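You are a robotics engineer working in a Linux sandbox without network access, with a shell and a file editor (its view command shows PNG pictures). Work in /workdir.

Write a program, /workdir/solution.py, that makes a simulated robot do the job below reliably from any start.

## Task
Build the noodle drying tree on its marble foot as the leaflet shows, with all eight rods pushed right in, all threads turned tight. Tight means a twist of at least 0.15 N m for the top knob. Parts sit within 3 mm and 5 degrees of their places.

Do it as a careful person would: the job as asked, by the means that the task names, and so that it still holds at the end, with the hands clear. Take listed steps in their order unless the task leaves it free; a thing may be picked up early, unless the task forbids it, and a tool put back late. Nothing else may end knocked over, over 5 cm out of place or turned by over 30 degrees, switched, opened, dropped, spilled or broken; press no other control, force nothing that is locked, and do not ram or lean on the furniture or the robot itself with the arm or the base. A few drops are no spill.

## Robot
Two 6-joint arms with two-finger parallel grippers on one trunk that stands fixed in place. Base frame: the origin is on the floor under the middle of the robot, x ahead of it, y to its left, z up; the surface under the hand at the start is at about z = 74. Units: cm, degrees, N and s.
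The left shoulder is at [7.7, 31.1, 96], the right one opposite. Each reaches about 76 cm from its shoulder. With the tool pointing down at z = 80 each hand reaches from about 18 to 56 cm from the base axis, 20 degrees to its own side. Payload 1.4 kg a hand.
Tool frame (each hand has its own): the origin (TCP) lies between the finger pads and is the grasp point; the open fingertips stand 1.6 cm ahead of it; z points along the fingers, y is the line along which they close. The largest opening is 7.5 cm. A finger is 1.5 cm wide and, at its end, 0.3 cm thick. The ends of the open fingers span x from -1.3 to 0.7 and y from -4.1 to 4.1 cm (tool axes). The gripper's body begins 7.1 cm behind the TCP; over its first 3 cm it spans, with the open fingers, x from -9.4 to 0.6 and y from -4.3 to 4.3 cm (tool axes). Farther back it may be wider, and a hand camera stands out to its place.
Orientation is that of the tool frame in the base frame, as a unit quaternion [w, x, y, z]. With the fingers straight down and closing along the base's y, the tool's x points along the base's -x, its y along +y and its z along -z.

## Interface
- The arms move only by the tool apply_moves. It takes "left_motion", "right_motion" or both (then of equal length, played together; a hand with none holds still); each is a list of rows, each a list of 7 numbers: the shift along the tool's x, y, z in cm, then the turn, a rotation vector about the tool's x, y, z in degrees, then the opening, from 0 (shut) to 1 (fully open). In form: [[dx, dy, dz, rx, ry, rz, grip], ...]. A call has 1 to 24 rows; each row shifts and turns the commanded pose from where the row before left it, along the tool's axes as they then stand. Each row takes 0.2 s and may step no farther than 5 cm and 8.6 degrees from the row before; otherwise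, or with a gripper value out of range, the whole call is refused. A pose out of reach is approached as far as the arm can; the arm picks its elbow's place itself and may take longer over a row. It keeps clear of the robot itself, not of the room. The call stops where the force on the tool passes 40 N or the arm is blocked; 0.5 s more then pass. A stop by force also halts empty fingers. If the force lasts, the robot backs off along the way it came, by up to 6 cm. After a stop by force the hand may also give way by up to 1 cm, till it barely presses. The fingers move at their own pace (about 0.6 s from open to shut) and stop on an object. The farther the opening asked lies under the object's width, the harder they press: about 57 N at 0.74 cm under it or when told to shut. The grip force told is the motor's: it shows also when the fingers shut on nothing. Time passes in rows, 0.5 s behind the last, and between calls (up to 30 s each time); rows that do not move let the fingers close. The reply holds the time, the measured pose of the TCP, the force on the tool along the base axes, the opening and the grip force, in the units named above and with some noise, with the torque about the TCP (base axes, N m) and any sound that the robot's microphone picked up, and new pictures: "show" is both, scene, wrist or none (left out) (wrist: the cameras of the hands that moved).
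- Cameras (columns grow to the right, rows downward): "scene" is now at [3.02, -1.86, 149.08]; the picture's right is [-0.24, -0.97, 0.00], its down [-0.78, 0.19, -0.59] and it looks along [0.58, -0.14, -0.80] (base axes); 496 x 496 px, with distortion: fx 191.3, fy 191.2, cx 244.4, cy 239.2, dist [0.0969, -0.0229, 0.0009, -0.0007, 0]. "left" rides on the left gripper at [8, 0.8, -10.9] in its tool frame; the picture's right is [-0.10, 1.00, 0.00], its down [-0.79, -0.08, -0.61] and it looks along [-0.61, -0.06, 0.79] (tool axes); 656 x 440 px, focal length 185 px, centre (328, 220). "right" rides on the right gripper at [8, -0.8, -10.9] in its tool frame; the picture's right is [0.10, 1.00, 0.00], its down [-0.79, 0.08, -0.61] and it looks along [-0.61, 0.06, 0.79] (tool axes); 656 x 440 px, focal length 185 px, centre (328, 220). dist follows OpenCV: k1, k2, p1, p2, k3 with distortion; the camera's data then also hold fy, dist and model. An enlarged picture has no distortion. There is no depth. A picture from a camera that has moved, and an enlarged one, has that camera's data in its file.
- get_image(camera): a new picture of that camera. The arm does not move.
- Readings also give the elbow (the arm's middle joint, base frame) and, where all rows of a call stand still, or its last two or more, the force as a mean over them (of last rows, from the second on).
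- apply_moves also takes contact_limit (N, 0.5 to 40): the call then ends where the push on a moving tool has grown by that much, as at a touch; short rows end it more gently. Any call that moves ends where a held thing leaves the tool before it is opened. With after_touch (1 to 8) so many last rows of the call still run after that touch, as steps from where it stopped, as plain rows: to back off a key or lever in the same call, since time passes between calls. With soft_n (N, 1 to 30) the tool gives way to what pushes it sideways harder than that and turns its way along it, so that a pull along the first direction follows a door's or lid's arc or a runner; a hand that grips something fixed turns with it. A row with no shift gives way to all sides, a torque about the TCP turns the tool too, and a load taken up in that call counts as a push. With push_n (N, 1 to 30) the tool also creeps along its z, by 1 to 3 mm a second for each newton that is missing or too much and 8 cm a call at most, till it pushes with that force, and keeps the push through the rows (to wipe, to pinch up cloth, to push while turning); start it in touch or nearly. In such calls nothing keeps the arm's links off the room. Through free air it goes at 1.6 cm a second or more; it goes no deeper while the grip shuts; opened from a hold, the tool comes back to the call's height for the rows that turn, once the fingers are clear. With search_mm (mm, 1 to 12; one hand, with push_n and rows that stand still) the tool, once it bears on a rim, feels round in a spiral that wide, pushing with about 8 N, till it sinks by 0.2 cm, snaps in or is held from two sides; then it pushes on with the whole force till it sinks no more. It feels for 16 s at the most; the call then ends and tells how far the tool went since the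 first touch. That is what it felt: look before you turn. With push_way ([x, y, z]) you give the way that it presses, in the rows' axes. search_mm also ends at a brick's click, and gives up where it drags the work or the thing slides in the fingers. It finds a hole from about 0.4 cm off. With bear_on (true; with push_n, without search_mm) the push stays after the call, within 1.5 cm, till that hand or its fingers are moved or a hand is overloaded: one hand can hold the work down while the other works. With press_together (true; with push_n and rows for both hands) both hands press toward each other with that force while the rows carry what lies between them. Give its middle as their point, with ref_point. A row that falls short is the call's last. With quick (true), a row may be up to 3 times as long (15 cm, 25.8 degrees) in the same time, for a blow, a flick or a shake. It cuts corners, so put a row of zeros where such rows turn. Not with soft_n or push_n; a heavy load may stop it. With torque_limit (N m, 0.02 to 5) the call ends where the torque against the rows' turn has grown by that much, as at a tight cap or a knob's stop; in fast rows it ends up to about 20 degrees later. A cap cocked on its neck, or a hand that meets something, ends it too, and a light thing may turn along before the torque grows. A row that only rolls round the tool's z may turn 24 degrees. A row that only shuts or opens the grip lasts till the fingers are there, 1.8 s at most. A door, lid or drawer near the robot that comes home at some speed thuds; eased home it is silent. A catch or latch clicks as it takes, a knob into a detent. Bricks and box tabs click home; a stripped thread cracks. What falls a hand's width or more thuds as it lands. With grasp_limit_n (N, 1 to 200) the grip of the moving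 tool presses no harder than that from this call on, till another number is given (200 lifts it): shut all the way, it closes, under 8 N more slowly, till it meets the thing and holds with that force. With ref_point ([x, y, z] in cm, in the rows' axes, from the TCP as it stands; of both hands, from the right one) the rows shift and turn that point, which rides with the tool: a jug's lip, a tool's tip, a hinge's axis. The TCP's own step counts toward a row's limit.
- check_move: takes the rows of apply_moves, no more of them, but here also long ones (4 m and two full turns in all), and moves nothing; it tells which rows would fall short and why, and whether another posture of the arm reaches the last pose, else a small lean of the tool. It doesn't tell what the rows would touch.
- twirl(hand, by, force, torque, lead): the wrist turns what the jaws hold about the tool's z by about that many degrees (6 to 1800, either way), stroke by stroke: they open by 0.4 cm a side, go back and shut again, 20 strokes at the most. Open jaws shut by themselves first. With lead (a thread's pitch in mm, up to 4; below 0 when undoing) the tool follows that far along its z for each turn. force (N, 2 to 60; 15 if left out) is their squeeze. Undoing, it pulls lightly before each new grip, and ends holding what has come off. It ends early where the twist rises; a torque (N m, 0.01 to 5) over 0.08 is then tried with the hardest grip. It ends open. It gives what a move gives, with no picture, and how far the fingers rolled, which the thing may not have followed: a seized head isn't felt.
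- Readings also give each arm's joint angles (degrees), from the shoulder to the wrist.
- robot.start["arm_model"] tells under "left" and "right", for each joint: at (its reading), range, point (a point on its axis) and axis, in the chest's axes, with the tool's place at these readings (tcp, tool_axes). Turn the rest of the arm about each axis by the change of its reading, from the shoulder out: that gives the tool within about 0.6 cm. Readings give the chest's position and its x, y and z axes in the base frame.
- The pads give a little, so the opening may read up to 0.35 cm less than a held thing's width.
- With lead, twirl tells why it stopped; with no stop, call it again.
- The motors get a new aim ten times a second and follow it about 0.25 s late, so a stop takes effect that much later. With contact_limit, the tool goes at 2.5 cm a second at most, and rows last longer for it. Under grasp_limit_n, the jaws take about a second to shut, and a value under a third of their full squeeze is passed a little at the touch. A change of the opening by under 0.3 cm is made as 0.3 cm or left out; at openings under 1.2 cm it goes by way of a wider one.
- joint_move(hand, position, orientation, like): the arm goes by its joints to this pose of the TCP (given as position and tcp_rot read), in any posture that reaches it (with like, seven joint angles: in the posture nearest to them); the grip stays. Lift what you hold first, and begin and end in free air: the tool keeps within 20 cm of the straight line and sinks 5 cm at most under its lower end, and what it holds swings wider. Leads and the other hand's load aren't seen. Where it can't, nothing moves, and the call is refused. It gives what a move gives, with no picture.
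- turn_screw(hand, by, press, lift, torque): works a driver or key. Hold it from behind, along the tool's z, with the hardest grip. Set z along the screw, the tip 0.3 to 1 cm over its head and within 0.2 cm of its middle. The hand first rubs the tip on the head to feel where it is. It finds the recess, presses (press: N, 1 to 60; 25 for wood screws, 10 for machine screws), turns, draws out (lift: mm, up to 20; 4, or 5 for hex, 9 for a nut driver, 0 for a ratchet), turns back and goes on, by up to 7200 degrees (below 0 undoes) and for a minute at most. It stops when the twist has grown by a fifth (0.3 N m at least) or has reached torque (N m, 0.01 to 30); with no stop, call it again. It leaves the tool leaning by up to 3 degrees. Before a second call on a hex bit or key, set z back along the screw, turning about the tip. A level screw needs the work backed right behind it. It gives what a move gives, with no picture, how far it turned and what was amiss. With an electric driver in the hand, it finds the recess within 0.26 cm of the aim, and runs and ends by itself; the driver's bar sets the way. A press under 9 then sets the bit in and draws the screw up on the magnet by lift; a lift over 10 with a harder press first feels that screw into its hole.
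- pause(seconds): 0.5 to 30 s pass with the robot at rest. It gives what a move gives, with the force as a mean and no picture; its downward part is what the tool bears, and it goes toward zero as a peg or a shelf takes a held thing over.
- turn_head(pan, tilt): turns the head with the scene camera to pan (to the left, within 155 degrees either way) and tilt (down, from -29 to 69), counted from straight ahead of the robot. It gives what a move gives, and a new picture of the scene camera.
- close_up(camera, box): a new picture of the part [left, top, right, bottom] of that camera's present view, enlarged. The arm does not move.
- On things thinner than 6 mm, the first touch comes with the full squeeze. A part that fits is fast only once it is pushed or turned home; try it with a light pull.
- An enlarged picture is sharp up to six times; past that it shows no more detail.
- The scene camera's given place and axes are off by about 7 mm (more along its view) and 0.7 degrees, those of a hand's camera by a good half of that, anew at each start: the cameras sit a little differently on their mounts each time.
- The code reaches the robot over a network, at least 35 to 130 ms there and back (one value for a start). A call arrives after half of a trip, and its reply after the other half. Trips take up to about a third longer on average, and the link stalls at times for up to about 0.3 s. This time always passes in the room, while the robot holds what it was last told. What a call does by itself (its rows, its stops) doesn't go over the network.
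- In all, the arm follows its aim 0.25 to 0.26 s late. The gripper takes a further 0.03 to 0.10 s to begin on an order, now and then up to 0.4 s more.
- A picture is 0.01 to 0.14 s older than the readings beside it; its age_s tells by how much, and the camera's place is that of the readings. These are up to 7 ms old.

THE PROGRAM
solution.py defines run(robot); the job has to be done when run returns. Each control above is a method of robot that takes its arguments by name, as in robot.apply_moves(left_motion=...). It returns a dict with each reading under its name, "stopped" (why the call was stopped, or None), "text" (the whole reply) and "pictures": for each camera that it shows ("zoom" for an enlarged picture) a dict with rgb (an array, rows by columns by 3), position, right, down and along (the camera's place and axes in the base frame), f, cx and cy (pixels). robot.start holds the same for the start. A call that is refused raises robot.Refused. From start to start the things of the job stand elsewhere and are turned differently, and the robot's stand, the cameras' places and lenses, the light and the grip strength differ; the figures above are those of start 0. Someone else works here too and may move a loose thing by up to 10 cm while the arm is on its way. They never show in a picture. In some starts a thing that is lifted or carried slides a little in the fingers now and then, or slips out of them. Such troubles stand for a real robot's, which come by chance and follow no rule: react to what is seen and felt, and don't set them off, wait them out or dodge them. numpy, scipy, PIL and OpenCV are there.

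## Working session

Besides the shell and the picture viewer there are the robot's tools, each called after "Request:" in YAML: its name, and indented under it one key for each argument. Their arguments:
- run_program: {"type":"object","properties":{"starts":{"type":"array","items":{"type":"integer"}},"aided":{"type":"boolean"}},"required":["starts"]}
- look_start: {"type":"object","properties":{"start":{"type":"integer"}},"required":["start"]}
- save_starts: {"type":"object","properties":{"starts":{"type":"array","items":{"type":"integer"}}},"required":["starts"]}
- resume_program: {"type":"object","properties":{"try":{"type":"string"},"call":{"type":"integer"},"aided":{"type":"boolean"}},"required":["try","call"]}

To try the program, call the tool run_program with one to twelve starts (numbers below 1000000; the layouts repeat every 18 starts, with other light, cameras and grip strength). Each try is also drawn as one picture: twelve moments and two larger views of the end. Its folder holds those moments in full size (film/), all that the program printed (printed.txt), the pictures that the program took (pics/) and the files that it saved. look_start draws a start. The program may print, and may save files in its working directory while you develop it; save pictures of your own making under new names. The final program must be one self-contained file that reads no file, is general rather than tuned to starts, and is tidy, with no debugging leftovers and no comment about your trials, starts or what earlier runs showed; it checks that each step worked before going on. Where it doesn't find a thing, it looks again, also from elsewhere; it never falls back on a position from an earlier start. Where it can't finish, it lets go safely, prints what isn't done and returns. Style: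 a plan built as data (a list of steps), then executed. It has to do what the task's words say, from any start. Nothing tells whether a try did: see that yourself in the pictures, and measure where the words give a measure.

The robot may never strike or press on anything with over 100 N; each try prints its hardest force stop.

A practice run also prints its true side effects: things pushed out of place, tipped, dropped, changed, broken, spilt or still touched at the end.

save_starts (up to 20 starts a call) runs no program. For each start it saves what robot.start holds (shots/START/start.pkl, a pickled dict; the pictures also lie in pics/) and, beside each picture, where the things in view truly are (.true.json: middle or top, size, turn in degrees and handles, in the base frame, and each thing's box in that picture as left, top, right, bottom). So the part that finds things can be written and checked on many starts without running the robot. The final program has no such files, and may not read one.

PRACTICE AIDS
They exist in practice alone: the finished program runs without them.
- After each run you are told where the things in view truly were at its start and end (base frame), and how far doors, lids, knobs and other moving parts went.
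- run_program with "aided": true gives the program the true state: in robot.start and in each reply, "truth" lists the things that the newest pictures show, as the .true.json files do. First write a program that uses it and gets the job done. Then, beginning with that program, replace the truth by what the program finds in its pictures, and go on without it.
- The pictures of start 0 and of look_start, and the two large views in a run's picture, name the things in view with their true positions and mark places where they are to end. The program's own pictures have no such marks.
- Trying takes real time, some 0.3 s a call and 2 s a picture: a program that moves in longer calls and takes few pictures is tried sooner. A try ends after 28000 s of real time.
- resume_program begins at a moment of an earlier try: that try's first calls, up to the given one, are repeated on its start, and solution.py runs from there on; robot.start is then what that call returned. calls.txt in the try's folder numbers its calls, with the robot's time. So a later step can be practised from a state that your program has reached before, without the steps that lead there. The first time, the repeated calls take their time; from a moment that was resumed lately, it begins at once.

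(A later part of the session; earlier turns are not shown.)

```bash
cd /workdir; cat src/g_arm.py src/h_cell.py; ls runs/048_start10 | head -30; cat runs/048_start10/printed.txt | head -40
```

```text
# ---------------------------------------------------------------- moving an arm

BASE_PLAY = 0.1
CATCH_UP = 1.0    # degrees by which a joint's error can change in the time of a row
STIFFNESS = np.array([80, 80, 80, 10, 10, 10.0])
FRICTION = np.array([0.07, 0.33, 0.14, 0.15, 0.17, 0.27])


class Trouble(Exception):
    """A step did not work out."""


class Missing(Trouble):
    """A thing is nowhere to be found, or cannot be reached."""


class Lost(Trouble):
    """A part is not where it was believed to be."""

    def __init__(self, name, text):
        super().__init__(text)
        self.name = name


class Slipped(Lost):
    """A part has left the fingers."""


class Arm:
    """One arm, moved by true tool poses; it makes up for its joints' friction and give."""

    def __init__(self, cell, hand):
        self.cell, self.hand, self.belief = cell, hand, cell.belief
        self.camera = hand + ' camera'
        self.opening, self.play, self.held = 1.0, 0.0, None
        self.drift, self.bias = np.zeros(6), np.zeros(6)
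        self.motors = self.command = None

    def read(self, reply):
        w, *xyz = reply[self.hand + '_tcp_rot']
        self.reading = pose(reply[self.hand + '_position'], Rotation.from_quat([*xyz, w]).as_matrix())
        self.gap = reply[self.hand + '_finger_gap']
        self.force, self.torque = (np.array(reply[self.hand + key]) for key in ('_wrist_force', '_ft_torque'))
        motors = joints_for(self.hand, self.reading)
        if self.command is None:
            self.command = self.reading
        else:
            self.play = float(np.clip(self.play - (motors - self.motors)[0], -BASE_PLAY, BASE_PLAY))
        self.motors = motors
        self.belief.moved(self.hand, motors + np.eye(6)[0] * self.play)

    @property
    def tool(self):
        return self.belief[self.hand]

    @property
    def joints(self):
        return joints_for(self.hand, self.tool)

    @property
    def grip(self):
        """Where the held thing is in the tool frame."""
        return self.belief.values[self.held]

    def body(self):
        load = (kind_of(self.held), self.grip) if self.held else None
        return Body(self.hand, max(self.gap, self.opening * OPEN), load)

    def spare(self, T):
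        """Degrees that the joints and their readings have to spare with the tool truly at T."""
        joints = joints_for(self.hand, T)
        if slack(joints) < 0:
            return slack(joints)
        motors = self.belief.rough_motors(self.hand, T, joints)
        return min(slack(joints), slack(motors), (2 * motors[2] - joints[2] - 22) / 2)

    def give(self, T, load, point):
        """How far the joints give way when the tool exerts a force and a torque at a point."""
        rates = jacobian(self.hand, joints_for(self.hand, T), apply(T, point))
        return np.degrees(rates.T @ np.r_[load, 0, 0, 0][:6] / STIFFNESS)

    def commands(self, poses, load=(0, 0, 0), point=(0, 0, 0)):
        """The commands under which the tool goes through these poses while it exerts a load."""
        commands, belief, last = [], self.belief, self.belief.motors[self.hand]
        for T in poses:
            q = belief.motors_for(self.hand, T)
            self.drift = np.clip(self.drift + (q - last) / 0.12, -1, 1)
            lead = self.bias + (FRICTION + np.eye(6)[0] * BASE_PLAY) * self.drift + self.give(T, load, point)
            change = np.abs(belief.joint_errors(self.hand, q) - belief.joint_errors(self.hand, last)).max()
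            commands.extend(links(self.hand, np.linspace(last, q, 2 + int(change / CATCH_UP))[1:] + lead)[-1])
            last = q
        return commands

    def rows(self, commands, step=3.5, degrees=8.0):
        """Rows that lead the command through these poses, on straight lines between them."""
        rows = []
        for goal in commands:
            d = offset(goal, self.command)
            count = int(max(norm(d[:3]) / step, norm(d[3:]) / degrees)) + 1
            for mark in [nudged(self.command, d * (k + 1) / count) for k in range(count)]:
                change = inv(self.command) @ mark
                row = np.round([*change[:3, 3], *rotvec(change)], 2)    # as the robot rounds it
                self.command = self.command @ pose(row[:3], rot(row[3:]))
                rows.append([*map(float, row), self.opening])
        return rows

    def drive(self, commands, step=3.5, degrees=8.0, **options):
        """Send the command through some poses; tell whether it got to the last."""
        rows = self.rows(commands, step, degrees)
        for k in range(0, len(rows), 24):
            reply = self.cell.call('apply_moves', **{self.hand + '_motion': rows[k:k + 24]}, **options)
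            if cut_short := bool(reply['stopped'] or 'out of reach' in reply['text']):
                self.stay(reply)
                break
        if self.held and not self.grips(self.held):
            name = self.release(None)
            raise Slipped(name, f'the {name} slipped out of the fingers')
        return not cut_short

    def stay(self, reply):
        """After a call that was cut short, make the pose that it ended at the commanded one."""
        self.command, self.bias = self.reading, np.zeros(6)
        position, orientation, like = (list(reply[self.hand + key]) for key in ('_position', '_tcp_rot', '_joint angles'))
        with contextlib.suppress(self.cell.robot.Refused):
            self.cell.call('joint_move', hand=self.hand, position=position, orientation=orientation, like=like)

    def grips(self, name):
        return self.gap > HOLDING[kind_of(name)].width - 0.6

    def release(self, parent):
        """Note that the held part now goes with something else."""
        name, self.held = self.held, None
        self.belief.attach(name, parent)
        return name

    def move(self, *poses, load=(0, 0, 0), point=(0, 0, 0), **options):
        return self.drive(self.commands(poses, load, point), **options)

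    def glide(self, T, step=1.5, **options):
        """Go to T on a straight line."""
        start, d = self.tool, offset(T, self.tool)
        count = int(max(norm(d[:3]) / step, norm(d[3:]) / 6)) + 1
        return self.move(*(nudged(start, d * (k + 1) / count) for k in range(count)), **options)

    def learn(self, T):
        """In free air, what a move to T fell short by is added to the next ones."""
        short = self.belief.motors_for(self.hand, T) - self.belief.motors[self.hand]
        self.bias = np.clip(self.bias + 0.4 * short, -2, 2)

    def settle(self, T, point=(0, 0, 0), within=0.1, tries=4):
        """In free air, bring a point of the tool to where T puts it."""
        for _ in range(tries):
            d = offset(T @ pose(point), self.tool @ pose(point))
            if norm(d[:3]) < within and norm(d[3:]) < 0.4 + 3 * within:
                break
            self.glide(T)
            self.learn(T)

    def set_gap(self, gap, **options):
        self.opening = float(np.clip(gap / OPEN, 0, 1))
        return self.drive([self.command], **options)

    def way_to(self, T):
        """Tool poses on a way to T that keeps clear of everything known; where it is tight, they lie closer."""
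        start, goal, body, room = self.joints, joints_for(self.hand, T), self.body(), self.cell.room(self)
        errors = np.array([start - self.motors, goal - self.belief.motors_for(self.hand, T)])
        way = route(body, start, goal, room, errors)
        if way is None:
            raise Trouble(f'no free way for the {self.hand} arm')
        poses = [self.tool]
        for a, b in zip(way, way[1:]):
            postures = joint_steps(a, b, 1.0)
            fine, paces = links(self.hand, postures)[-1], np.maximum(body.clearances(postures, room, 2.2) / 2.2, 0.3)
            for this, following, pace in zip(fine, [*fine[1:], None], paces):
                d = offset(following, poses[-1]) if following is not None else np.full(6, np.inf)
                if norm(d[:3]) > 3.3 * pace or norm(d[3:]) > 7.5 * pace:
                    poses.append(this)
        return poses[1:]

    def travel(self, T):
        for _ in range(3):
            self.move(*self.way_to(T), step=4.5, degrees=8.5)
            if norm(offset(T, self.tool)[:3]) < 2.5 and norm(offset(T, self.tool)[3:]) < 8:
                return self.learn(T)
        raise Trouble(f'the {self.hand} arm was held up')
# ---------------------------------------------------------------- the robot and its cameras

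SHARP_ZOOM = 6


def stated_camera(picture):
    return frame(picture['position'], picture['along'], np.array(picture['right'], float))


class Cell:
    """The robot together with what it knows of the things around it."""

    def __init__(self, robot):
        self.robot, self.belief = robot, Belief()
        self.arms = {hand: Arm(self, hand) for hand in SIDE}
        self.found, self.unsure, self.furniture, self.table = [], set(), TRUNK, None
        self.tried = {}    # for each part, the grasps with which it has been taken or missed
        self.lenses = {name + ' camera': picture for name, picture in robot.start['pictures'].items()}
        self.belief.head = stated_camera(self.lenses['scene camera'])
        for arm in self.arms.values():
            arm.read(robot.start)
        self.gains = {camera: self.white_balance(camera) for camera in self.lenses}

    def call(self, control, **arguments):
        reply = getattr(self.robot, control)(**arguments)
        if 'left_position' in reply:
            for arm in self.arms.values():
                arm.read(reply)
        return reply

    def other(self, arm):
        return next(a for a in self.arms.values() if a is not arm)

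    def enter(self, name, T, cov):
        if name not in self.found:
            self.found.append(name)
        self.belief.put(name, T, cov)

    def forget(self, name):
        if name in self.found:
            self.found.remove(name)
            self.belief.attach(name, None)

    def knows(self, name):
        return name is None or name in SIDE or (name in self.found and self.knows(self.belief.parents[name]))

    @property
    def things(self):
        return [name for name in self.found if self.knows(name)]

    def room(self, arm=None, moved=None):
        """All that an arm may run into; without an arm, all that stands on the table.

        moved gives other poses to suppose for some things, or None to suppose them gone.
        """
        poses = {name: self.belief[name] for name in self.things if self.belief.parents[name] not in SIDE}
        poses = {name: T for name, T in (poses | (moved or {})).items() if T is not None}
        points = [apply(T, part_points(kind_of(name))) for name, T in poses.items()]
        if arm:
            points.append(self.other(arm).body().points(self.other(arm).joints))
        slabs = [(T @ top, halves) for name, T in poses.items() for top, halves in shape_of(name).slabs]
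        return Room(np.vstack([self.furniture, *points]), slabs)

    def screens(self, camera, skip=()):
        """What may hide a thing from a camera, and by how much to widen it."""
        screens = [(shape_of(name), self.belief[name], -0.3 if 'board' in name else 0.08)
                   for name in self.things if name not in skip]
        for arm in self.arms.values():
            if arm.hand not in skip:
                screens.append((gripper_shape(round(arm.gap, 1)), arm.tool, 0.12 if arm.camera == camera else 0.4))
        return screens + [(PLATE, np.eye(4), 0.2)]

    def in_sight(self, camera, name, share=0.2):
        """Whether, for all that is known, such a share of a thing shows to a camera."""
        view = View(self.lenses[camera], self.belief[camera], camera)
        self.prepare(view, name)
        points = apply(self.belief[name], shape_of(name).filling)
        return np.mean(view.inside(view.project(points)) & ~view.hidden(points)) > share

    def pixels(self, camera, points):
        """Where points show in a camera's plain picture, and that picture's size."""
        lens = self.lenses[camera]
        view, (k1, k2) = View(lens, self.belief[camera]), lens.get('dist', (0, 0))[:2]
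        pixels = view.project(points) - view.centre
        r2 = np.minimum(((pixels / view.f) ** 2).sum(axis=1, keepdims=True), 2.5)
        return view.centre + pixels * (1 + k1 * r2 + k2 * r2 ** 2), view.size

    def white_balance(self, camera):
        """The gains that give the table top, the greenest thing ahead, its own colour in a camera."""
        pixels, size = self.pixels(camera, grid(np.arange(20, 70.0), np.arange(-55, 50.0), [TABLE]))
        columns, rows = pixels[within(pixels, 0, size - 1, 0)].astype(int).T
        colours = cv2.blur(self.lenses[camera]['rgb'], (3, 3))[rows, columns] + 0.5
        colours = colours[within(colours[:, 1:2], 80, 252, 0)]
        if len(colours) < 200:
            return 1.0
        greenness = colours[:, 1] / colours[:, ::2].max(axis=1)
        gains = TABLE_COLOUR / np.median(colours[greenness > 0.94 * np.percentile(greenness, 85)], axis=0)
        gains /= gains.min()
        return gains if gains.max() < 1.35 else 1.0

    def zoom(self, camera, low, high):
        box = [int(round(v)) for v in (*low, *high)]
        picture = self.call('close_up', camera=camera.split()[0], box=box)['pictures']['zoom']
        return View(picture, self.belief[camera], camera, self.gains[camera])

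    def snap(self, camera, points, margin=1.0):
        """An enlarged picture that takes in these points and a margin around them."""
        pixels, size = self.pixels(camera, points)
        border = margin * self.lenses[camera]['f'] / cdist(points, [self.belief[camera][:3, 3]]).min()
        low, high = np.clip([pixels.min(axis=0) - border, pixels.max(axis=0) + border], 0, size)
        half = size * np.clip(((high - low) / size).max(), 1 / SHARP_ZOOM, 1) / 2
        middle = np.clip((low + high) / 2, half, size - half)
        return self.zoom(camera, middle - half, middle + half)

    def prepare(self, view, name):
        """Bring a picture's camera, and what may hide a thing in it, up to date."""
        view.camera, view.screens = self.belief[view.name] @ view.bend, self.screens(view.name, [name])

    def measure(self, view, name, near=None, least=0.4):
        """Fit a thing in a picture just taken and, if it is there, take that in.

        near is a pose with its doubt to start from, where the belief is too vague for that.
        """
        prior, cov = near or (self.belief[name], 2 * self.belief.doubt(name, view.name) + doubt(0.02, 0.1))
        self.prepare(view, name)
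        fit = locate(view, shape_of(name), prior, cov)
        self.note(view, name, fit, prior)
        if fit.support < least or fit.count < 12:
            return False
        noise = self.sight_noise(view, name, fit.pose)
        self.belief.relate(name, view.name, unbiased(fit, prior, cov).pose, fit.information, noise)
        return True

    def measure_others(self, view, name):
        """Take in whatever else lies on the table and shows well in a picture of a thing."""
        for other in self.things:
            if other not in (name, 'leaflet') and self.belief.parents[other] is None:
                self.prepare(view, other)
                points = view.visible(shape_of(other), self.belief[other])[0]
                if len(points) > (20 if other in STANDING else 90):
                    self.measure(view, other, least=0.65)

    @staticmethod
    def sight_noise(view, name, T):
        """What a fit can be off by because the drawn shape is not quite the real one."""
        seen = apply(T, view.visible(shape_of(name), T)[0])
        middle, size = seen.mean(axis=0), norm(np.ptp(seen, axis=0))
        sight = middle - view.camera[:3, 3]
        carry = lever(T[:3, 3] - middle)
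        noise = doubt((0.012, 0.012, 0.012 + 0.04 * norm(sight) / size), 0.05 + 1.2 / size, frame(middle, sight))
        return carry @ noise @ carry.T

    def look(self, camera, *names, points=None, margin=1.5, least=0.4):
        """Take one picture of some things, or of these points of them; tell which were there."""
        if points is None:
            points = np.vstack([apply(self.belief[name], shape_of(name).corners()) for name in names])
        view = self.snap(camera, points, margin)
        return [name for name in names if self.measure(view, name, least=least)]

    def calibrate_hand(self, arm):
        """Find how a hand's camera sits on its mount from where the open fingers show."""
        tips = np.array([(0.6, y, z) for y in (-5.5, 5.5) for z in (-3.5, 1.6)])
        view, tool = self.snap(arm.camera, apply(arm.tool, tips)), arm.tool
        cov = self.belief.doubt(arm.hand, arm.camera)
        fit = locate(view, gripper_shape(round(arm.gap, 1)), tool, cov)
        if fit.support > 0.6:
            noise = doubt((0.04, 0.01, 0.06), 0.3, tool)
            self.belief.relate(arm.hand, arm.camera, unbiased(fit, tool, cov).pose, fit.information, noise)
        return fit.support > 0.6

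    def note_search(self, plan, sharp, name, mark, T):
        pass

    def note(self, view, name, fit, prior):
        pass
calls.txt
ck_108.pkl
ck_172.pkl
ck_236.pkl
ck_46.pkl
dbg.txt
film
film.png
fit_025.jpg
fit_029.jpg
fit_030.jpg
fit_031.jpg
fit_032.jpg
fit_033.jpg
fit_034.jpg
fit_035.jpg
fit_036.jpg
fit_037.jpg
fit_038.jpg
fit_039.jpg
fit_040.jpg
fit_041.jpg
fit_042.jpg
fit_043.jpg
fit_044.jpg
fit_045.jpg
fit_046.jpg
fit_047.jpg
fit_048.jpg
fit_049.jpg
Trouble: the stick was let fall.
Done: stand the lifting stick in the foot.
Trouble: the post was let fall.
Done: stand the post in the foot.
Trouble: the dark hub was let fall.
Done: slide the dark hub onto the post.
Trouble: the spacer was let fall.
Stopped: the spacer lies where it cannot be taken.
Not done: slide the spacer onto the post.
Not done: slide the red hub onto the post.
Not done: screw the knob on tight.
Not done: push four rods into the dark hub.
Not done: push four rods into the red hub.
Not done: make sure that all eight rods are right in.
```

```bash
cd /workdir; cat src/j_hold.py; sed -n 1,60p runs/048_start10/dbg.txt | cut -c1-260
```

```text
# ---------------------------------------------------------------- ways to hold a part

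@dataclass(frozen=True)
class Holding:
    """How a kind of part may be held: lean from its axis, height on it, depth short of the TCP."""
    width: float
    leans: tuple
    heights: tuple
    depths: tuple
    turns: int = 4
    length: float = 0.0    # given where either end may be up
    skews: tuple = (0,)    # degrees by which the fingers may be askew of its faces as they shut
    ends: tuple = ()       # further heights, good enough only for moving it about

    @functools.cache
    def twins(self, flips=True):
        """The moves that leave the part looking the same."""
        twins = [turn(Z, 360 * k / self.turns) for k in range(self.turns)]
        if self.length and flips:
            twins += [S @ shift(z=self.length) @ turn(Y, 180) for S in twins]
        return twins


UPRIGHT_LEANS = (35, 25, 15, 45, 55, 65, 80, 95, 110, 125, 0, -15, -30, -45, -60, -75, -90, -110)
LONG_LEANS = (65, 58, 75, 85, 95, 105, 120, -60, -80, -100, -120)
SKEWS = (0, -7, 7, -13, 13, -19, 19, -25, 25)
HUB_HOLDING = Holding(6.0, (35, 25, 15, 45, 55, 70, 90, 0, -15, -30), (1.7,), (0.2, 0.6, 1.0), length=HUB_HEIGHT)
HOLDING = {
    'stick': Holding(1.0, LONG_LEANS, (8, 7, 9.5, 11), (0.7, 1.0, 1.3), skews=SKEWS, ends=(1.4, 3, 5, 12.8)),
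    'post': Holding(2.4, LONG_LEANS, (9, 8, 10.5, 12, 13.5), (0.7, 1.0, 1.3), skews=SKEWS, ends=(4, 6)),
    'dark hub': HUB_HOLDING, 'red hub': HUB_HOLDING,
    'spacer': Holding(2.6, UPRIGHT_LEANS[:-2], (2.0,), (0.2, 0.6, 1.0), length=SPACER_HEIGHT),
    'knob': Holding(3.25, UPRIGHT_LEANS, (2.1,), (0.0, 0.4, 0.8), turns=24),
    'rod': Holding(1.0, (75, 60, 90, 105, 118, 130, -75, -60, -95), (7.5, 6, 9.5, 5), (0.7, 1.25),
                   turns=24, length=ROD_LENGTH, ends=(1.2, 3)),
}
HOVER, RETREAT = 5.0, 3.5


def above(T, distance):
    """A tool pose drawn away from the table, halfway between straight up and straight back."""
    return pose(distance * unit(Z - T[:3, 2])) @ T


def drawn_back(T, seat):
    """A tool pose drawn back from a part in its seat, but never toward what bears the part."""
    way, axis = -T[:3, 2], seat[:3, 2]
    return pose(RETREAT * unit(way - min(0, way @ axis) * axis)) @ T


def gap_for(name):
    return min(OPEN, HOLDING[kind_of(name)].width + 1.6)


@functools.cache
def grasps_of(kind, anyhow):
    """Tool poses in a part's frame, each with a cost; the first of each list is liked best.

    With anyhow, those are given too that are good enough only for moving the part about.
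    """
    holding, grasps = HOLDING[kind], []
    palm = gripper_shape(OPEN).solids[-2:] + CAMERA_SOLIDS
    proper = list(itertools.product(holding.leans, holding.heights, holding.depths))
    makeshift = itertools.product(range(-150, 151, 15), holding.heights + holding.ends, (*holding.depths[-1:], 1.45))
    for lean, height, depth in dict.fromkeys([*proper, *makeshift] if anyhow else proper):
        cost = min(abs(lean - holding.leans[0]) / 60, 0.9) + abs(height - holding.heights[0]) / 8
        cost += (lean, height, depth) not in proper
        grasp = shift(z=height) @ aimed((0, 0, 0), 0, lean) @ shift(z=-depth)
        if min(solid.distance(apply(inv(grasp), part_points(kind))).min() for solid in palm) > 0.3:
            grasps.append((cost + abs(depth - holding.depths[0]) / 2, grasp))
    return grasps


class Reach:
    """What the ways of handling one part cost one arm, with the other arm out of the way."""

    def __init__(self, cell, arm, name, moved=None):
        self.arm, self.name, self.holding = arm, name, HOLDING[kind_of(name)]
        self.body, self.webbed = (Body(arm.hand, gap_for(name), None, True, webbed) for webbed in (False, True))
        self.room = cell.room(moved={name: None, **(moved or {})})
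        self.eye = mount(arm.hand)[:3, 3]
        self.tried = [grasp for hand, grasp in cell.tried.get(name, ()) if hand == arm.hand]

    def cheapest(self, body, choices, limit=np.inf):
        """Of (cost, tool poses, label) choices, the one that costs least, as (cost, label)."""
        priced = []
        for cost, poses, label in choices:
            spare = self.arm.spare(poses[0])
            spare = min([spare, *map(self.arm.spare, poses[1:])]) if spare > 2 else spare
            if spare > 2:
                priced.append((cost + 2.5 * np.exp(-(spare - 2) / 7), poses, label))
        best = (limit, None)
        for cost, poses, label in sorted(priced, key=lambda c: c[0]):
            if cost < best[0]:
                clearance = body.clearances([joints_for(self.arm.hand, T) for T in poses], self.room).min()
                cost += 2.5 * np.exp(-(clearance - 0.5) / 0.7) if clearance > 0.5 else np.inf
                best = (cost, label) if cost < best[0] else best
        return best if best[1] is not None else (np.inf, None)

    def allows(self, T):
        return self.cheapest(self.webbed, [(0.0, [T], True)])[1]

    def taking(self, place, grasp, limit=np.inf):
        """The best twin and skew for taking the part at a place, or setting it down there, with a grasp."""
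        ways = itertools.product(self.holding.twins(), self.holding.skews)
        poses = [(place @ S @ turn(Z, skew) @ grasp, S, skew) for S, skew in ways]
        choices = [(self.awkwardness(T, abs(skew)), [T, above(T, HOVER)], (S, skew))
                   for T, S, skew in poses if T[2, 2] < 0.1 and abs(T[2, 1]) < 0.75]
        return self.cheapest(self.webbed, choices, limit)

    def awkwardness(self, T, skew):
        """The fingers are to shut on a level line, square to the part, and in view of the hand's camera."""
        slant = abs(T[2, 1])
        return 2 * slant + 8 * max(0, slant - 0.45) + skew / 20 + max(0, skew - 13) / 4 + 3 * self.is_blind(T)

    def is_blind(self, T):
        """Whether the robot's plate comes between the hand's camera and the grasp point on the way to T."""
        eye = apply(T, self.eye) + 2 * Z
        return eye[0] < PLATE.solids[0].high[0] and PLATE.solids[0].hides(T[None, :3, 3] - Z, eye, 0.5)[0]

    def fitting(self, seat, stroke, grasp):
        """The best twin for fitting the part so held into its seat, and for drawing the hand back."""
        lift = pose((stroke + 2.5) * seat[:3, 2])
        poses = [(seat @ S @ grasp, S) for S in self.holding.twins(flips=False)]
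        return self.cheapest(self.body, [(0.0, [lift @ T, T, drawn_back(T, seat)], S) for T, S in poses])

    def grasps(self, price, anyhow=False):
        """The grasps for which a price is finite, with that added to their cost; those tried before cost more."""
        priced = [(cost + price(grasp)[0] + 0.8 * sum(angle(grasp[:3, 2], old[:3, 2]) < 8 for old in self.tried), grasp)
                  for cost, grasp in grasps_of(kind_of(self.name), anyhow)]
        return sorted((g for g in priced if np.isfinite(g[0])), key=lambda g: g[0])

    def choose(self, place, grasps):
        """Of some priced grasps, the one that best suits a place as well."""
        best = Choice(np.inf)
        for cost, grasp in grasps:
            taking, way = self.taking(place, grasp, best.cost - cost) if cost < best.cost else (np.inf, None)
            if way:
                best = Choice(cost + taking, self.arm, self.name, place @ way[0], way[1], grasp)
        return best


@dataclass(order=True)
class Choice:
    """An arm, the pose of a part on the table, and the skew and grasp with which it is held there."""
    cost: float
    arm: Arm = field(default=None, compare=False)
    name: str = field(default=None, compare=False)
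    place: np.ndarray = field(default=None, compare=False)
    skew: float = field(default=0.0, compare=False)
    grasp: np.ndarray = field(default=None, compare=False)


class Errand:
    """The grasps with which a kind of part can go into a seat, supposing that some things have moved."""

    def __init__(self, cell, name, seat, stroke, moved=None):
        self.cell, self.moved = cell, moved
        reaches = [Reach(cell, arm, name, moved) for arm in cell.arms.values()]
        self.grasps = {reach.arm: reach.grasps(functools.partial(reach.fitting, seat, stroke)) for reach in reaches}

    def choose(self, name, place):
        return min(Reach(self.cell, arm, name, self.moved).choose(place, grasps) for arm, grasps in self.grasps.items())


def resting_turns(kind):
    """The ways in which a kind of part may be set down."""
    upright = [] if kind in ('stick', 'post', 'rod') else [0] if kind == 'knob' else [0, 30, 60]
    lying = [] if 'hub' in kind else range(0, 180 if HOLDING[kind].length else 360, 30)
    tilt = 81.5 if kind == 'knob' else 90
    return [rot(Z * way) for way in upright] + [rot(Z * way) @ rot(Y * tilt) for way in lying]


def free_places(cell, name, near):
    """Poses in which a part may be set down, well clear of all else; its rests and those near a point come first."""
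    kind, room = kind_of(name), cell.room(moved={name: None})
    shape, things, kept = SHAPES[kind], KDTree(room.points[:, :2]), []
    board, rests = RESTS.get(kind, (None, ()))
    if rests and cell.knows(board):
        others = KDTree(cell.room(moved={name: None, board: None}).points)
        places = sorted((cell.belief[board] @ rest for rest in rests), key=lambda T: norm(T[:3, 3] - near))
        yield from (T for T in places if others.query(apply(T, part_points(kind)))[0].min() > 1.6)

    def is_free(T):
        points = apply(T, part_points(kind))
        for top, halves in room.slabs:
            beside = (np.abs(apply(inv(top), points)[:, :2]) - halves).max(axis=1)
            if beside.min() < 1.5 and (beside.max() > -1.5 or min(halves) < 9):
                return False
        return cell.table.distance(points).max() < -6.5 and things.query(points[:, :2])[0].min() > 3.5

    for spot_at in sorted(grid(np.arange(24, 57, 2.0), np.arange(-50, 51, 2.0), [TABLE]), key=lambda p: norm(p - near)):
        if all(norm(spot_at - other) > 6 for other in kept):
            places = list(filter(is_free, (pose(spot_at, R) @ pose(-shape.middle) for R in resting_turns(kind))))
            kept += [spot_at] * bool(places)
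            yield from (shift(z=-room.drop(apply(T, shape.corners()))) @ T for T in places)
 search1 c18 scene foot mark 0.95 [30.31 -6.59 76.34] tilt 0
  fit2 c18 scene foot sup 0.90 n 333 d [-0.03  0.    0.07  0.01 -0.01  0.  ]
 search3 c18 scene post board mark 0.92 [ 35.62 -38.08  74.11] tilt 0
  fit4 c18 scene post board sup 0.92 n 336 d [ 0.   -0.01 -0.01  0.   -0.02  0.  ]
 search5 c18 scene rod board mark 0.98 [33.88 16.98 74.07] tilt 0
  fit6 c18 scene rod board sup 0.96 n 230 d [ 0.01  0.01 -0.02 -0.04 -0.06 -0.02]
 search7 c18 scene leaflet mark 0.87 [ 59.08 -40.48  76.81] tilt 0
  fit8 c18 scene leaflet sup 0.91 n 131 d [-0.01  0.01  0.01 -0.02  0.01 -0.02]
  fit9 c18 scene rod 1 sup 0.72 n 182 d [-0.    0.   -0.    0.08  0.01  0.03]
  fit10 c18 scene rod 2 sup 0.72 n 179 d [-0.08  0.01 -0.48  0.02  0.   -0.22]
  fit11 c18 scene rod 3 sup 0.54 n 182 d [-0.01 -0.01 -0.02 -0.03 -0.    0.09]
  fit12 c18 scene rod 4 sup 0.74 n 181 d [ 0.    0.   -0.01  0.05  0.    0.04]
  fit13 c18 scene rod 5 sup 0.56 n 181 d [-0.   -0.    0.02  0.07  0.    0.01]
  fit14 c18 scene rod 6 sup 0.57 n 182 d [ 0.    0.    0.01  0.04  0.   -0.02]
  fit15 c18 scene rod 7 sup 0.68 n 182 d [-0.01 -0.01  0.02  0.14  0.01  0.03]
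  fit16 c18 scene rod 8 sup 0.43 n 179 d [-0.05  0.03 -0.57  0.17  0.01 -0.31]
 search17 c18 scene stick mark 0.83 [ 39.85 -35.28  75.86] tilt 90
  fit18 c18 scene stick sup 0.87 n 399 d [ 0.01 -0.01 -0.01  0.03 -0.1   0.02]
 search19 c18 scene red hub mark 0.92 [ 29.23 -40.22  76.03] tilt 0
  fit20 c18 scene red hub sup 0.81 n 420 d [ 0.01 -0.02 -0.03 -0.03 -0.02 -0.27]
 search21 c18 scene dark hub mark 0.85 [ 30.43 -28.94  76.61] tilt 5
  fit22 c18 scene dark hub sup 0.79 n 360 d [-0.03 -0.07 -0.1  -1.11  1.76 -0.43]
 search23 c18 scene post mark 0.70 [ 45.16 -37.92  76.05] tilt 90
  fit24 c18 scene post sup 0.70 n 626 d [ 0.01 -0.01 -0.01  0.01 -0.14  0.01]
 search25 c18 scene spacer mark 0.91 [ 21.29 -24.56  76.25] tilt 27
  fit26 c18 scene spacer sup 0.84 n 272 d [ 0.    0.    0.01 -0.05 -0.1  -0.06]
 search27 c18 scene knob mark 0.74 [ 39.11 -47.42  76.35] tilt 1
  fit28 c18 scene knob sup 0.79 n 212 d [ 0.   -0.01 -0.02  0.05  0.11  0.  ]
  fit29 c21 left  foot sup 0.82 n 380 d [-0.44 -1.39  0.51 -2.28  1.17 -1.59]
  fit30 c23 left  foot sup 0.82 n 342 d [ 0.3  -0.11  0.2   0.15 -0.16  0.4 ]
  fit31 c25 left  foot sup 0.84 n 342 d [-0.13 -0.03  0.01 -0.69  0.71 -0.19]
  fit32 c30 right foot sup 0.89 n 393 d [-0.94 -1.29 -0.25 -0.4   4.07 -6.34]
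  fit33 c32 right foot sup 0.85 n 403 d [ 0.11 -0.14 -0.17 -0.52  0.16 -0.1 ]
  fit34 c34 right foot sup 0.77 n 360 d [ 0.11 -0.03  0.08 -0.14 -0.21  0.13]
  fit35 c36 right post board sup 0.83 n 51 d [-0.3  -0.24 -0.1  -0.15  0.2  -0.09]
  fit36 c36 right red hub sup 0.83 n 356 d [-0.    0.02 -0.16 -0.67  0.17  0.04]
  fit37 c36 right dark hub sup 0.79 n 311 d [-0.07 -0.04 -0.09 -0.67  1.53 -0.92]
  fit38 c36 right post sup 0.86 n 509 d [ 0.02  0.02 -0.19 -0.49  0.13  0.06]
 search39 c36 right stick mark 0.92 [ 39.91 -35.88  76.16] tilt 90
  fit40 c36 right stick sup 0.83 n 393 d [ 0.01  0.   -0.02 -0.09  0.13 -0.05]
  fit41 c37 right post board sup 0.96 n 71 d [-0.03  0.02  0.02 -0.15  0.29  0.04]
  fit42 c37 right red hub sup 0.81 n 356 d [-0.01 -0.   -0.07 -0.19 -0.01 -0.07]
  fit43 c37 right dark hub sup 0.78 n 311 d [-0.01  0.03 -0.03  0.29 -0.08 -0.03]
  fit44 c37 right stick sup 0.86 n 393 d [-0.06  0.01  0.01  0.32  0.96  0.18]
 search45 c37 right post mark 0.89 [ 45.36 -38.58  76.15] tilt 90
  fit46 c37 right post sup 0.88 n 569 d [ 0.01  0.   -0.01 -0.09 -0.16 -0.06]
  fit47 c40 right post board sup 0.91 n 70 d [-0.01 -0.08 -0.01 -0.12  0.06  0.03]
  fit48 c40 right spacer sup 0.82 n 260 d [-0.06  0.02  0.1   0.45  0.8  -0.93]
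  fit49 c40 right stick sup 0.94 n 209 d [ 0.01  0.01  0.1  -0.16 -1.59  0.13]
  fit50 c40 right post sup 0.77 n 127 d [-0.03  0.01 -0.04  0.04  0.66  0.1 ]
 search51 c40 right dark hub mark 0.89 [ 30.71 -29.83  76.29] tilt 0
  fit52 c40 right dark hub sup 0.76 n 321 d [-0.   -0.    0.   -0.01  0.02 -0.13]
  fit53 c42 right foot sup 0.96 n 35 d [ 0.02  0.1   0.08  0.15 -0.04 -0.01]
  fit54 c42 right post board sup 0.75 n 87 d [-0.05 -0.01  0.   -0.04 -0.07 -0.05]
  fit55 c42 right dark hub sup 0.81 n 136 d [ 0.03 -0.02  0.01 -0.47 -0.64  0.03]
 search56 c42 right spacer mark 0.95 [ 21.38 -25.2   76.52] tilt 25
  fit57 c42 right spacer sup 0.89 n 315 d [-0.01  0.    0.03  0.04  0.04 -0.17]
  fit58 c44 right post board sup 0.92 n 63 d [-0.06 -0.09 -0.07 -0.11  0.23  0.02]
  fit59 c44 right knob sup 0.60 n 266 d [ 0.01  0.02  0.09 -0.7  -0.32  0.63]
  fit60 c44 right stick sup 0.66 n 184 d [ 0.    0.03 -0.03 -0.12  0.15  0.09]
```

```bash
cd /workdir; grep -n -E "c(4[6-9]|5[0-9]|6[0-3]) |^[A-Za-z]" runs/048_start10/dbg.txt | sed -n 1,50p | cut -c1-330; ls runs/048_start10/pics | sed -n 20,40p; cat dev/e_dbg.py; cat dev/e_drop.py
```

```text
66:  fit66 c46 right post board sup 0.98 n 47 d [-0.12 -0.15 -0.09 -0.15  0.14  0.09]
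67:  fit67 c46 right stick sup 0.72 n 202 d [-0.05  0.02  0.05  0.06 -0.68  0.12]
68:  fit68 c46 right post sup 0.78 n 240 d [-0.05 -0.03  0.03  0.22  0.2   0.21]
69:  fit69 c46 right red hub sup 0.88 n 173 d [-0.06  0.02  0.14  0.39  0.57 -0.2 ]
70: search70 c46 right knob mark 0.87 [ 39.19 -47.98  76.66] tilt 1
71:  fit71 c46 right knob sup 0.75 n 237 d [-0.   -0.    0.01 -0.07 -0.    0.  ]
73:TAKE c46 cpu103 stick right cost 2.82 [-1.18  0.    8.55] skew 0 lean 65
74:  fit72 c48 right stick sup 0.92 n 266 d [-0.08 -0.   -0.01 -0.19  0.05 -0.31]
75:  fit73 c50 right stick sup 0.88 n 265 d [0.01 0.04 0.04 0.11 0.06 0.09]
76:  ! c55 stopped in row 1 (right hand): the force on the tool passed its limit at 40 N (the readings are from after the stop); the commanded pose is now the measured one ['stops so far: 1, the hardest at 40 N', 'stopped in row 1 (right hand): the force on the tool passed its limit at 40 N (the readings are from after the stop)
77:  ! c56 None ['stops so far: 1, the hardest at 40 N']
78:  ! c57 None ['stops so far: 1, the hardest at 40 N']
79:c57 t139 cpu103 taken right p [ 39.64 -39.98  82.39] F [-0.8  0.  -0.4] gap 0.9 [-0.16  0.    0.21 -0.01 -0.26  0.  ]
80:  ! c58 None ['stops so far: 1, the hardest at 40 N']
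81:  ! c59 None ['stops so far: 1, the hardest at 40 N']
82:DROPPED stick row 12 [ 37.91 -27.01  86.29]
84:  ! c61 None ['stops so far: 1, the hardest at 40 N']
85:TRUTH stick [([38.0, -26.8, 75.7], 85, -146.0)]
96:TAKE c78 cpu119 stick right cost 3.32 [-1.18  0.   10.05] skew 7 lean 65
104:c85 t177 cpu119 taken right p [ 39.86 -30.06  81.85] F [ 0.   0.4 -0.7] gap 0.94 [ 0.04 -0.    0.02  0.06 -0.05  0.03]
118:c94 t191 cpu121 lined right p [ 33.6  -14.42  87.9 ] F [-0.8 -0.4  0.9] gap 0.92 [-0.1   0.06  2.64  0.29  0.03 -0.62] doubt [0.02 0.02 0.02 0.23 0.15 0.55]
124:c99 t197 cpu121  push 0.5 n7 right p [ 33.63 -14.31  86.32] F [ 0.3 -0.3  0.9] gap 0.92 [-0.01  0.02  1.06  0.14  0.15 -0.29]
126:c100 t199 cpu121  push 1.0 n4 right p [ 33.61 -14.3   85.51] F [-0.3 -0.3  0.7] gap 0.92 [ 0.02  0.    0.25 -0.12  0.03 -0.2 ]
128:c101 t200 cpu121  push 1.0 n4 right p [ 33.66 -14.29  85.27] F [-0.7 -2.   4.1] gap 0.92 [ 0.05 -0.06  0.01 -0.19 -0.04 -0.21]
130:c102 t201 cpu121  push 4.0 n4 right p [ 33.66 -14.32  85.21] F [-1.2 -1.3  8.2] gap 0.92 [ 0.07 -0.04 -0.05 -0.07 -0.33  0.04]
132:c103 t203 cpu121  push 7.0 n4 right p [ 33.73 -14.35  85.13] F [-1.1 -1.9 11.4] gap 0.92 [ 0.04 -0.13 -0.13 -0.1  -0.21 -0.06]
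140:c108 t206 cpu122 CHECK stick right p [ 32.74 -17.25  86.89] F [-0.6  0.5 -0.8] gap 2.62 [-0.03 -0.    0.05 -0.36  0.08 -3.78] doubt [0.03 0.03 0.03]
143:TAKE c108 cpu123 post right cost 2.15 [-1.18  0.   14.05] skew 0 lean 65
153:c117 t225 cpu123 taken right p [ 45.13 -41.52  81.88] F [-0.6  0.6 -0.5] gap 2.35 [ 0.14 -0.01  0.02  0.01  0.15 -0.02]
156:DROPPED post row 14 [ 37.88 -23.66  97.62]
159:TRUTH post [([43.8, -24.2, 76.2], 86, 65.0)]
168:TAKE c138 cpu145 post right cost 4.08 [-1.26  0.   13.84] skew 7 lean 75
177:c146 t265 cpu145 taken right p [ 45.42 -24.82  82.  ] F [-3.8 -0.2 -1.7] gap 2.35 [ 0.    0.   -0.13  0.06  0.01  0.03]
194:c158 t282 cpu148 lined right p [29.86 -8.56 91.43] F [-0.6 -0.7 -1.3] gap 2.35 [ 0.04  0.07  2.77  0.01 -0.22  0.31] doubt [0.04 0.04 0.03 0.2  0.14 0.3 ]
200:c163 t288 cpu148  push 0.5 n7 right p [29.89 -8.54 89.9 ] F [ 1.5  0.3 -0.1] gap 2.35 [ 0.03  0.06  1.23  0.13 -0.04  0.03]
202:c164 t289 cpu148  push 1.0 n4 right p [29.89 -8.53 88.81] F [-0.6 -0.3  1.5] gap 2.35 [ 0.05  0.03  0.14  0.04 -0.11 -0.16]
204:c165 t290 cpu148  push 1.0 n4 right p [29.94 -8.4  88.74] F [-0.7 -1.5  4.2] gap 2.35 [ 0.34 -0.05  0.09 -0.24 -0.74  0.26]
206:c166 t292 cpu148  push 4.0 n4 right p [29.93 -8.46 88.67] F [-0.7 -2.   6.3] gap 2.35 [ 0.24 -0.09  0.02 -0.43 -0.57  0.26]
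208:c167 t293 cpu148  push 7.0 n4 right p [29.93 -8.52 88.58] F [ 0.1 -2.9  9.9] gap 2.35 [ 0.17 -0.1  -0.08 -0.38 -0.5   0.31]
216:c172 t296 cpu148 CHECK post right p [ 29.58 -11.7   90.18] F [ 0.3  1.3 -1.2] gap 4.05 [-0.02 -0.03  0.12 -0.14  0.13  0.31] doubt [0.03 0.04 0.04]
219:TAKE c172 cpu149 dark hub right cost 2.83 [-0.71  0.    2.41] skew 0 lean 45
233:c185 t320 cpu150 taken right p [ 29.31 -27.56  82.03] F [ 0.1 -0.8 -1.3] gap 5.93 [ 0.02 -0.   -0.01  0.01 -0.19 -0.  ]
236:DROPPED dark hub row 3 [ 32.61 -23.38  84.68]
239:TRUTH dark hub [([29.7, -27.6, 76.3], 0, -147.0)]
247:TAKE c206 cpu157 dark hub right cost 3.91 [-0.57  0.    2.52] skew 0 lean 35
255:c213 t348 cpu158 taken right p [ 28.36 -25.76  82.22] F [ 0.  -0.2 -0.8] gap 5.93 [-0.06  0.   -0.04 -0.01  0.11  0.  ]
269:c222 t363 cpu160 lined right p [ 30.14  -8.1  102.81] F [ 1.4  0.7 -0.2] gap 5.93 [-0.06  0.09 10.22 -0.07  0.22 -0.15] doubt [0.02 0.02 0.02 0.23 0.2  0.41]
272:c224 t368 cpu160  push 0.5 n13 right p [30.2  -8.22 99.82] F [ 0.3 -0.2  0. ] gap 5.93 [-0.16 -0.    7.24  0.19  0.24  0.05]
274:c225 t369 cpu160  push 1.0 n4 right p [29.98 -8.26 97.78] F [1.3 0.3 0.9] gap 5.93 [-0.26  0.2   5.19  0.61  0.62 -0.19]
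276:c226 t371 cpu160  push 1.0 n4 right p [29.95 -8.27 95.62] F [ 0.4 -0.3  0.2] gap 5.93 [-0.27  0.21  3.04  0.53  0.52 -0.21]
012_zoom.png
013_zoom.json
013_zoom.png
014_zoom.json
014_zoom.png
015_zoom.json
015_zoom.png
017_zoom.json
017_zoom.png
018_zoom.json
018_zoom.png
019_zoom.json
019_zoom.png
020_zoom.json
020_zoom.png
021_zoom.json
021_zoom.png
025_zoom.json
025_zoom.png
027_zoom.json
027_zoom.png
import pickle,traceback,time,os,builtins
np.set_printoptions(precision=2,suppress=True,linewidth=200)
_n=[0];BASE=[0]
def CN(cell): return BASE[0]+len(getattr(cell.robot,'log',[0]))-1
def _dots(im,view,sh,T,c):
    for u in view.project(apply(T,view.visible(sh,T)[0])):
        cv2.circle(im,tuple(np.round(u*16).astype(int).tolist()),12,c,-1,cv2.LINE_AA,4)
def _shot(self,view):
    if not hasattr(view,'saved'):
        view.saved=1;SHOTS.append(dict(call=getattr(view,'call',None),cam=view.name,camera=view.camera,poses={n:self.belief[n] for n in self.things+list(SIDE)},gaps={h:a.gap for h,a in self.arms.items()}))
def _note(self,view,name,fit,prior):
    _n[0]+=1
    im=view.rgb.copy();sh=shape_of(name)
    _dots(im,view,sh,prior,(255,0,255));_dots(im,view,sh,fit.pose,(0,255,255))
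    cv2.putText(im,f'{_n[0]} {name} {fit.support:.2f} c{CN(self)}',(5,20),0,.6,(255,255,0),2)
    if view.size[0]<700: cv2.imwrite(f'fit_{_n[0]:03d}.jpg',im[...,::-1],[1,85])
    _shot(self,view)
    LOG(f'  fit{_n[0]} c{CN(self)} {view.name[:5]} {name} sup {fit.support:.2f} n {fit.count} d',offset(fit.pose,prior))
def _note_search(self,plan,sharp,name,mark,T):
    _n[0]+=1;view=sharp or plan;im=view.rgb.copy();_shot(self,view)
    if T is not None: _dots(im,view,shape_of(name),T,(0,255,255))
    cv2.putText(im,f'{_n[0]} SEARCH {name} {mark:.2f} c{CN(self)}',(5,20),0,.6,(255,255,0),2)
    if sharp or CN(self)>40 or name=='spacer': cv2.imwrite(f'fit_{_n[0]:03d}.jpg',im[...,::-1],[1,85])
    LOG(f' search{_n[0]} c{CN(self)} {view.name[:5]} {name} mark {mark:.2f}',*(() if T is None else (apply(T,shape_of(name).middle),'tilt',round(angle(T[:3,2],Z)))))
SHOTS=[]
Cell.note=_note;Cell.note_search=_note_search
_log=open('dbg.txt','w')
def LOG(*a): builtins.print(*a,file=_log,flush=True)
def print(*a):
    import sys
    if sys.exc_info()[1] is not None and not isinstance(sys.exc_info()[1],Trouble): traceback.print_exc(file=_log)
    LOG('>>',*a);builtins.print(*a)
def extra(r): return [l for l in r['text'].split('\n') if not l.startswith(('left_','right_','time','chest','head','left joints','right joints'))]
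_call=Cell.call
def _logged(self,control,**kw):
    r=_call(self,control,**kw);self.last=r if 'time' in r else getattr(self,'last',None)
    if control not in('close_up','get_image','turn_head','pause') and (extra(r) or r['stopped']): LOG(f'  ! c{CN(self)}',r['stopped'],extra(r))
    return r
Cell.call=_logged
_zoom=Cell.zoom
def _z(self,*a):
    v=_zoom(self,*a);v.call=CN(self);return v
Cell.zoom=_z
def show(arm,tag,*more):
    r=arm.cell.last
    LOG(f'c{CN(arm.cell)} t{r["time"]:.0f} cpu{time.process_time():.0f}',tag,arm.hand,'p',arm.tool[:3,3],'F',arm.force,'gap',arm.gap,*more)
def checkpoint(c,tag):
    st=dict(call=CN(c),belief=vars(c.belief),arms={h:{k:v for k,v in vars(a).items() if k not in('cell','belief')} for h,a in c.arms.items()},
        cell={k:v for k,v in vars(c).items() if k not in('robot','belief','arms','last','table')},table=c.table.points if c.table else None)
    pickle.dump(st,open(f'ck_{CN(c)}.pkl','wb'));LOG('== checkpoint',tag,'call',CN(c))
def restore(robot,path):
    st=pickle.load(open(path,'rb'));c=Cell.__new__(Cell);vars(c).update(st['cell']);c.robot=robot;c.table=Convex(st['table'])
    c.belief=Belief();vars(c.belief).update(st['belief']);c.arms={h:Arm(c,h) for h in SIDE}
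    for h,a in c.arms.items(): vars(a).update(st['arms'][h])
    if not hasattr(c,'gains'): c.gains={k:c.white_balance(k) if 0 else 1.0 for k in c.lenses}
    BASE[0]=st['call'];c.last=robot.start;return c
def miss(f): return offset(inv(f.seat)@f.belief[f.name],np.eye(4))
def _after(owner,name,g):
    old=owner[name] if isinstance(owner,dict) else getattr(owner,name)
    def new(*a,**k):
        r=old(*a,**k);g(r,*a,**k);return r
    owner.__setitem__(name,new) if isinstance(owner,dict) else setattr(owner,name,new)
def _before(owner,name,g):
    old=owner[name] if isinstance(owner,dict) else getattr(owner,name)
    def new(*a,**k):
        g(*a,**k);return old(*a,**k)
    owner.__setitem__(name,new) if isinstance(owner,dict) else setattr(owner,name,new)
_G=globals()
_after(Fitting,'push',lambda r,f,p,force:show(f.arm,f' push {force:.1f} n{len(p)}',miss(f)))
_after(Fitting,'line_up',lambda r,f:show(f.arm,'lined',miss(f),'doubt',np.sqrt(np.diag(f.belief.doubt(f.name,f.step.base)))))
_after(Fitting,'check',lambda r,f,*a:show(f.arm,'CHECK '+f.name,miss(f),'doubt',np.sqrt(np.diag(f.belief.doubt(f.name,f.step.base)))[:3]))
_after(Screwing,'twist',lambda r,f:LOG(f'   tw c{CN(f.cell)} {r:.2f} at {f.stroke_angle():.0f} grip',f.cell.last[f.arm.hand+'_finger_force'],'knob in tool',(inv(f.arm.tool)@f.seat@shift(z=2.1+f._h))[:3,3]))
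_before(Screwing,'stroke',lambda f,h,*a:setattr(f,'_h',max(h,0)))
_after(Screwing,'stroke',lambda r,f,h,angles,sq,en:LOG(f'stroke c{CN(f.cell)} h {h:.2f} {angles[0]:.0f}..{f.stroke_angle():.0f}/{angles[-1]:.0f} sq {sq} twist {r:.2f}'))
_before(_G,'take',lambda c,ch:LOG(f'TAKE c{CN(c)} cpu{time.process_time():.0f}',ch.name,ch.arm.hand,f'cost {ch.cost:.2f}',ch.grasp[:3,3],'skew',ch.skew,'lean',round(angle(ch.grasp[:3,2],-Z)*np.sign(ch.grasp[0,2]))))
_after(_G,'take',lambda r,c,ch:show(ch.arm,'taken',offset(ch.arm.grip,inv(ch.grasp))))
_before(_G,'set_down',lambda c,ch:LOG('SET DOWN',ch.name,ch.place[:3,3],ch.place[:3,2],ch.skew))
_before(Fitting,'run',lambda f:f.name or checkpoint(f.cell,f.step.part+' '+str([k for k,s in enumerate(f.step.seats) if s is f.place])))
_after(Rechecking,'amiss',lambda r,f,p:LOG('REVIEW',f.name,f.step.base,round(heading(f.seat[:3,2])),f.seen,miss(f),'doubt',np.sqrt(np.diag(f.belief.doubt(f.name,f.step.base)))[:3],r))
_after(Rechecking,'measure_with',lambda r,f,a:LOG('  rv',a.hand,f.name,f'{f.height():.2f}',f'cos {abs(unit(apply(f.seat,7*Z)-f.belief[a.camera][:3,3])@f.seat[:3,2]):.2f}'))
_before(Review,'carry_out',lambda s,c:checkpoint(c,'review'))
_after(Fitting,'push_again',lambda r,f:LOG('PUSHED AGAIN',f.name,f.arm.hand))
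def go_on(cell,first,last=9):
    try:
        for step in PLAN[first:last]: step.carry_out(cell);print('Done:',step.text)
    except Trouble as t: print('Stopped',t)
    stand_clear(cell)
_run=run
def main(robot): _run(robot)
def run(robot):
    robot=Rec(robot)
    try: main(robot)
    except Exception: traceback.print_exc(file=_log);_log.flush();builtins.print('CRASH')
    robot.save();pickle.dump(SHOTS,open('shots.pkl','wb'))
# practice harness: lets parts fall on their way, to exercise the recovery
DROP={'rng':None,'left':None,'armed':None}
_insert=Fitting.insert
def _ins(self):
    k=kind_of(self.name)
    if DROP['left'].get(k,0)>0 and (k!='rod' or DROP['rng'].random()<.5):
        DROP['left'][k]-=1;DROP['armed']=int(DROP['rng'].choice([1,2,3,4,5,6,7,8,9,10,12,14]))
    try: return _insert(self)
    finally: DROP['armed']=None
Fitting.insert=_ins
_drive=Arm.drive
def _drv(self,commands,step=3.5,degrees=8.0,**o):
    if DROP['armed'] is None or not self.held: return _drive(self,commands,step,degrees,**o)
    k,DROP['armed']=DROP['armed'],None
    rows=self.rows(commands,step,degrees);rows=rows[:max(1,min(k,len(rows)-3))]
    for r in rows[-2:]: r[6]=gap_for(self.held)/OPEN
    r=self.cell.call('apply_moves',**{self.hand+'_motion':rows});self.stay(r);self.opening=gap_for(self.held)/OPEN
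    name=self.release(None);LOG('DROPPED',name,'row',k,self.tool[:3,3])
    r=self.cell.call('get_image',camera='scene')
    raise Slipped(name,f'the {name} was let fall')
Arm.drive=_drv
_spot=spot
def spot(cell,plan,name,*a):
    if not getattr(cell,'_t',0)==CN(cell) and CN(cell)>60 and not a:
        cell._t=CN(cell);r=cell.call('get_image',camera='scene')
        key={'rod':'drying rod','stick':'lifting stick','post':'noodle post','spacer':'hub spacer','knob':'top knob'}.get(kind_of(name),name)
        try:
            tr=r.get('truth',[]);tr=tr['things'] if isinstance(tr,dict) else tr
            LOG('TRUTH',name,[(t['centre'],t.get('tilt'),t.get('yaw')) for t in tr if t['name'].startswith(key) and t['centre'][2]<88])
        except Exception as e: LOG('TRUTH?',repr(e),str(r.get('truth'))[:300])
    return _spot(cell,plan,name,*a)
def main(robot):
    DROP['rng']=np.random.default_rng(int(abs(robot.start['right_position'][0]*1000+robot.start['left_position'][1]*77777))+SEED)
    DROP['left']={'stick':1,'post':1,'dark hub':1,'spacer':1,'red hub':1,'knob':1,'rod':3}
    _run(robot)
SEED=1
```

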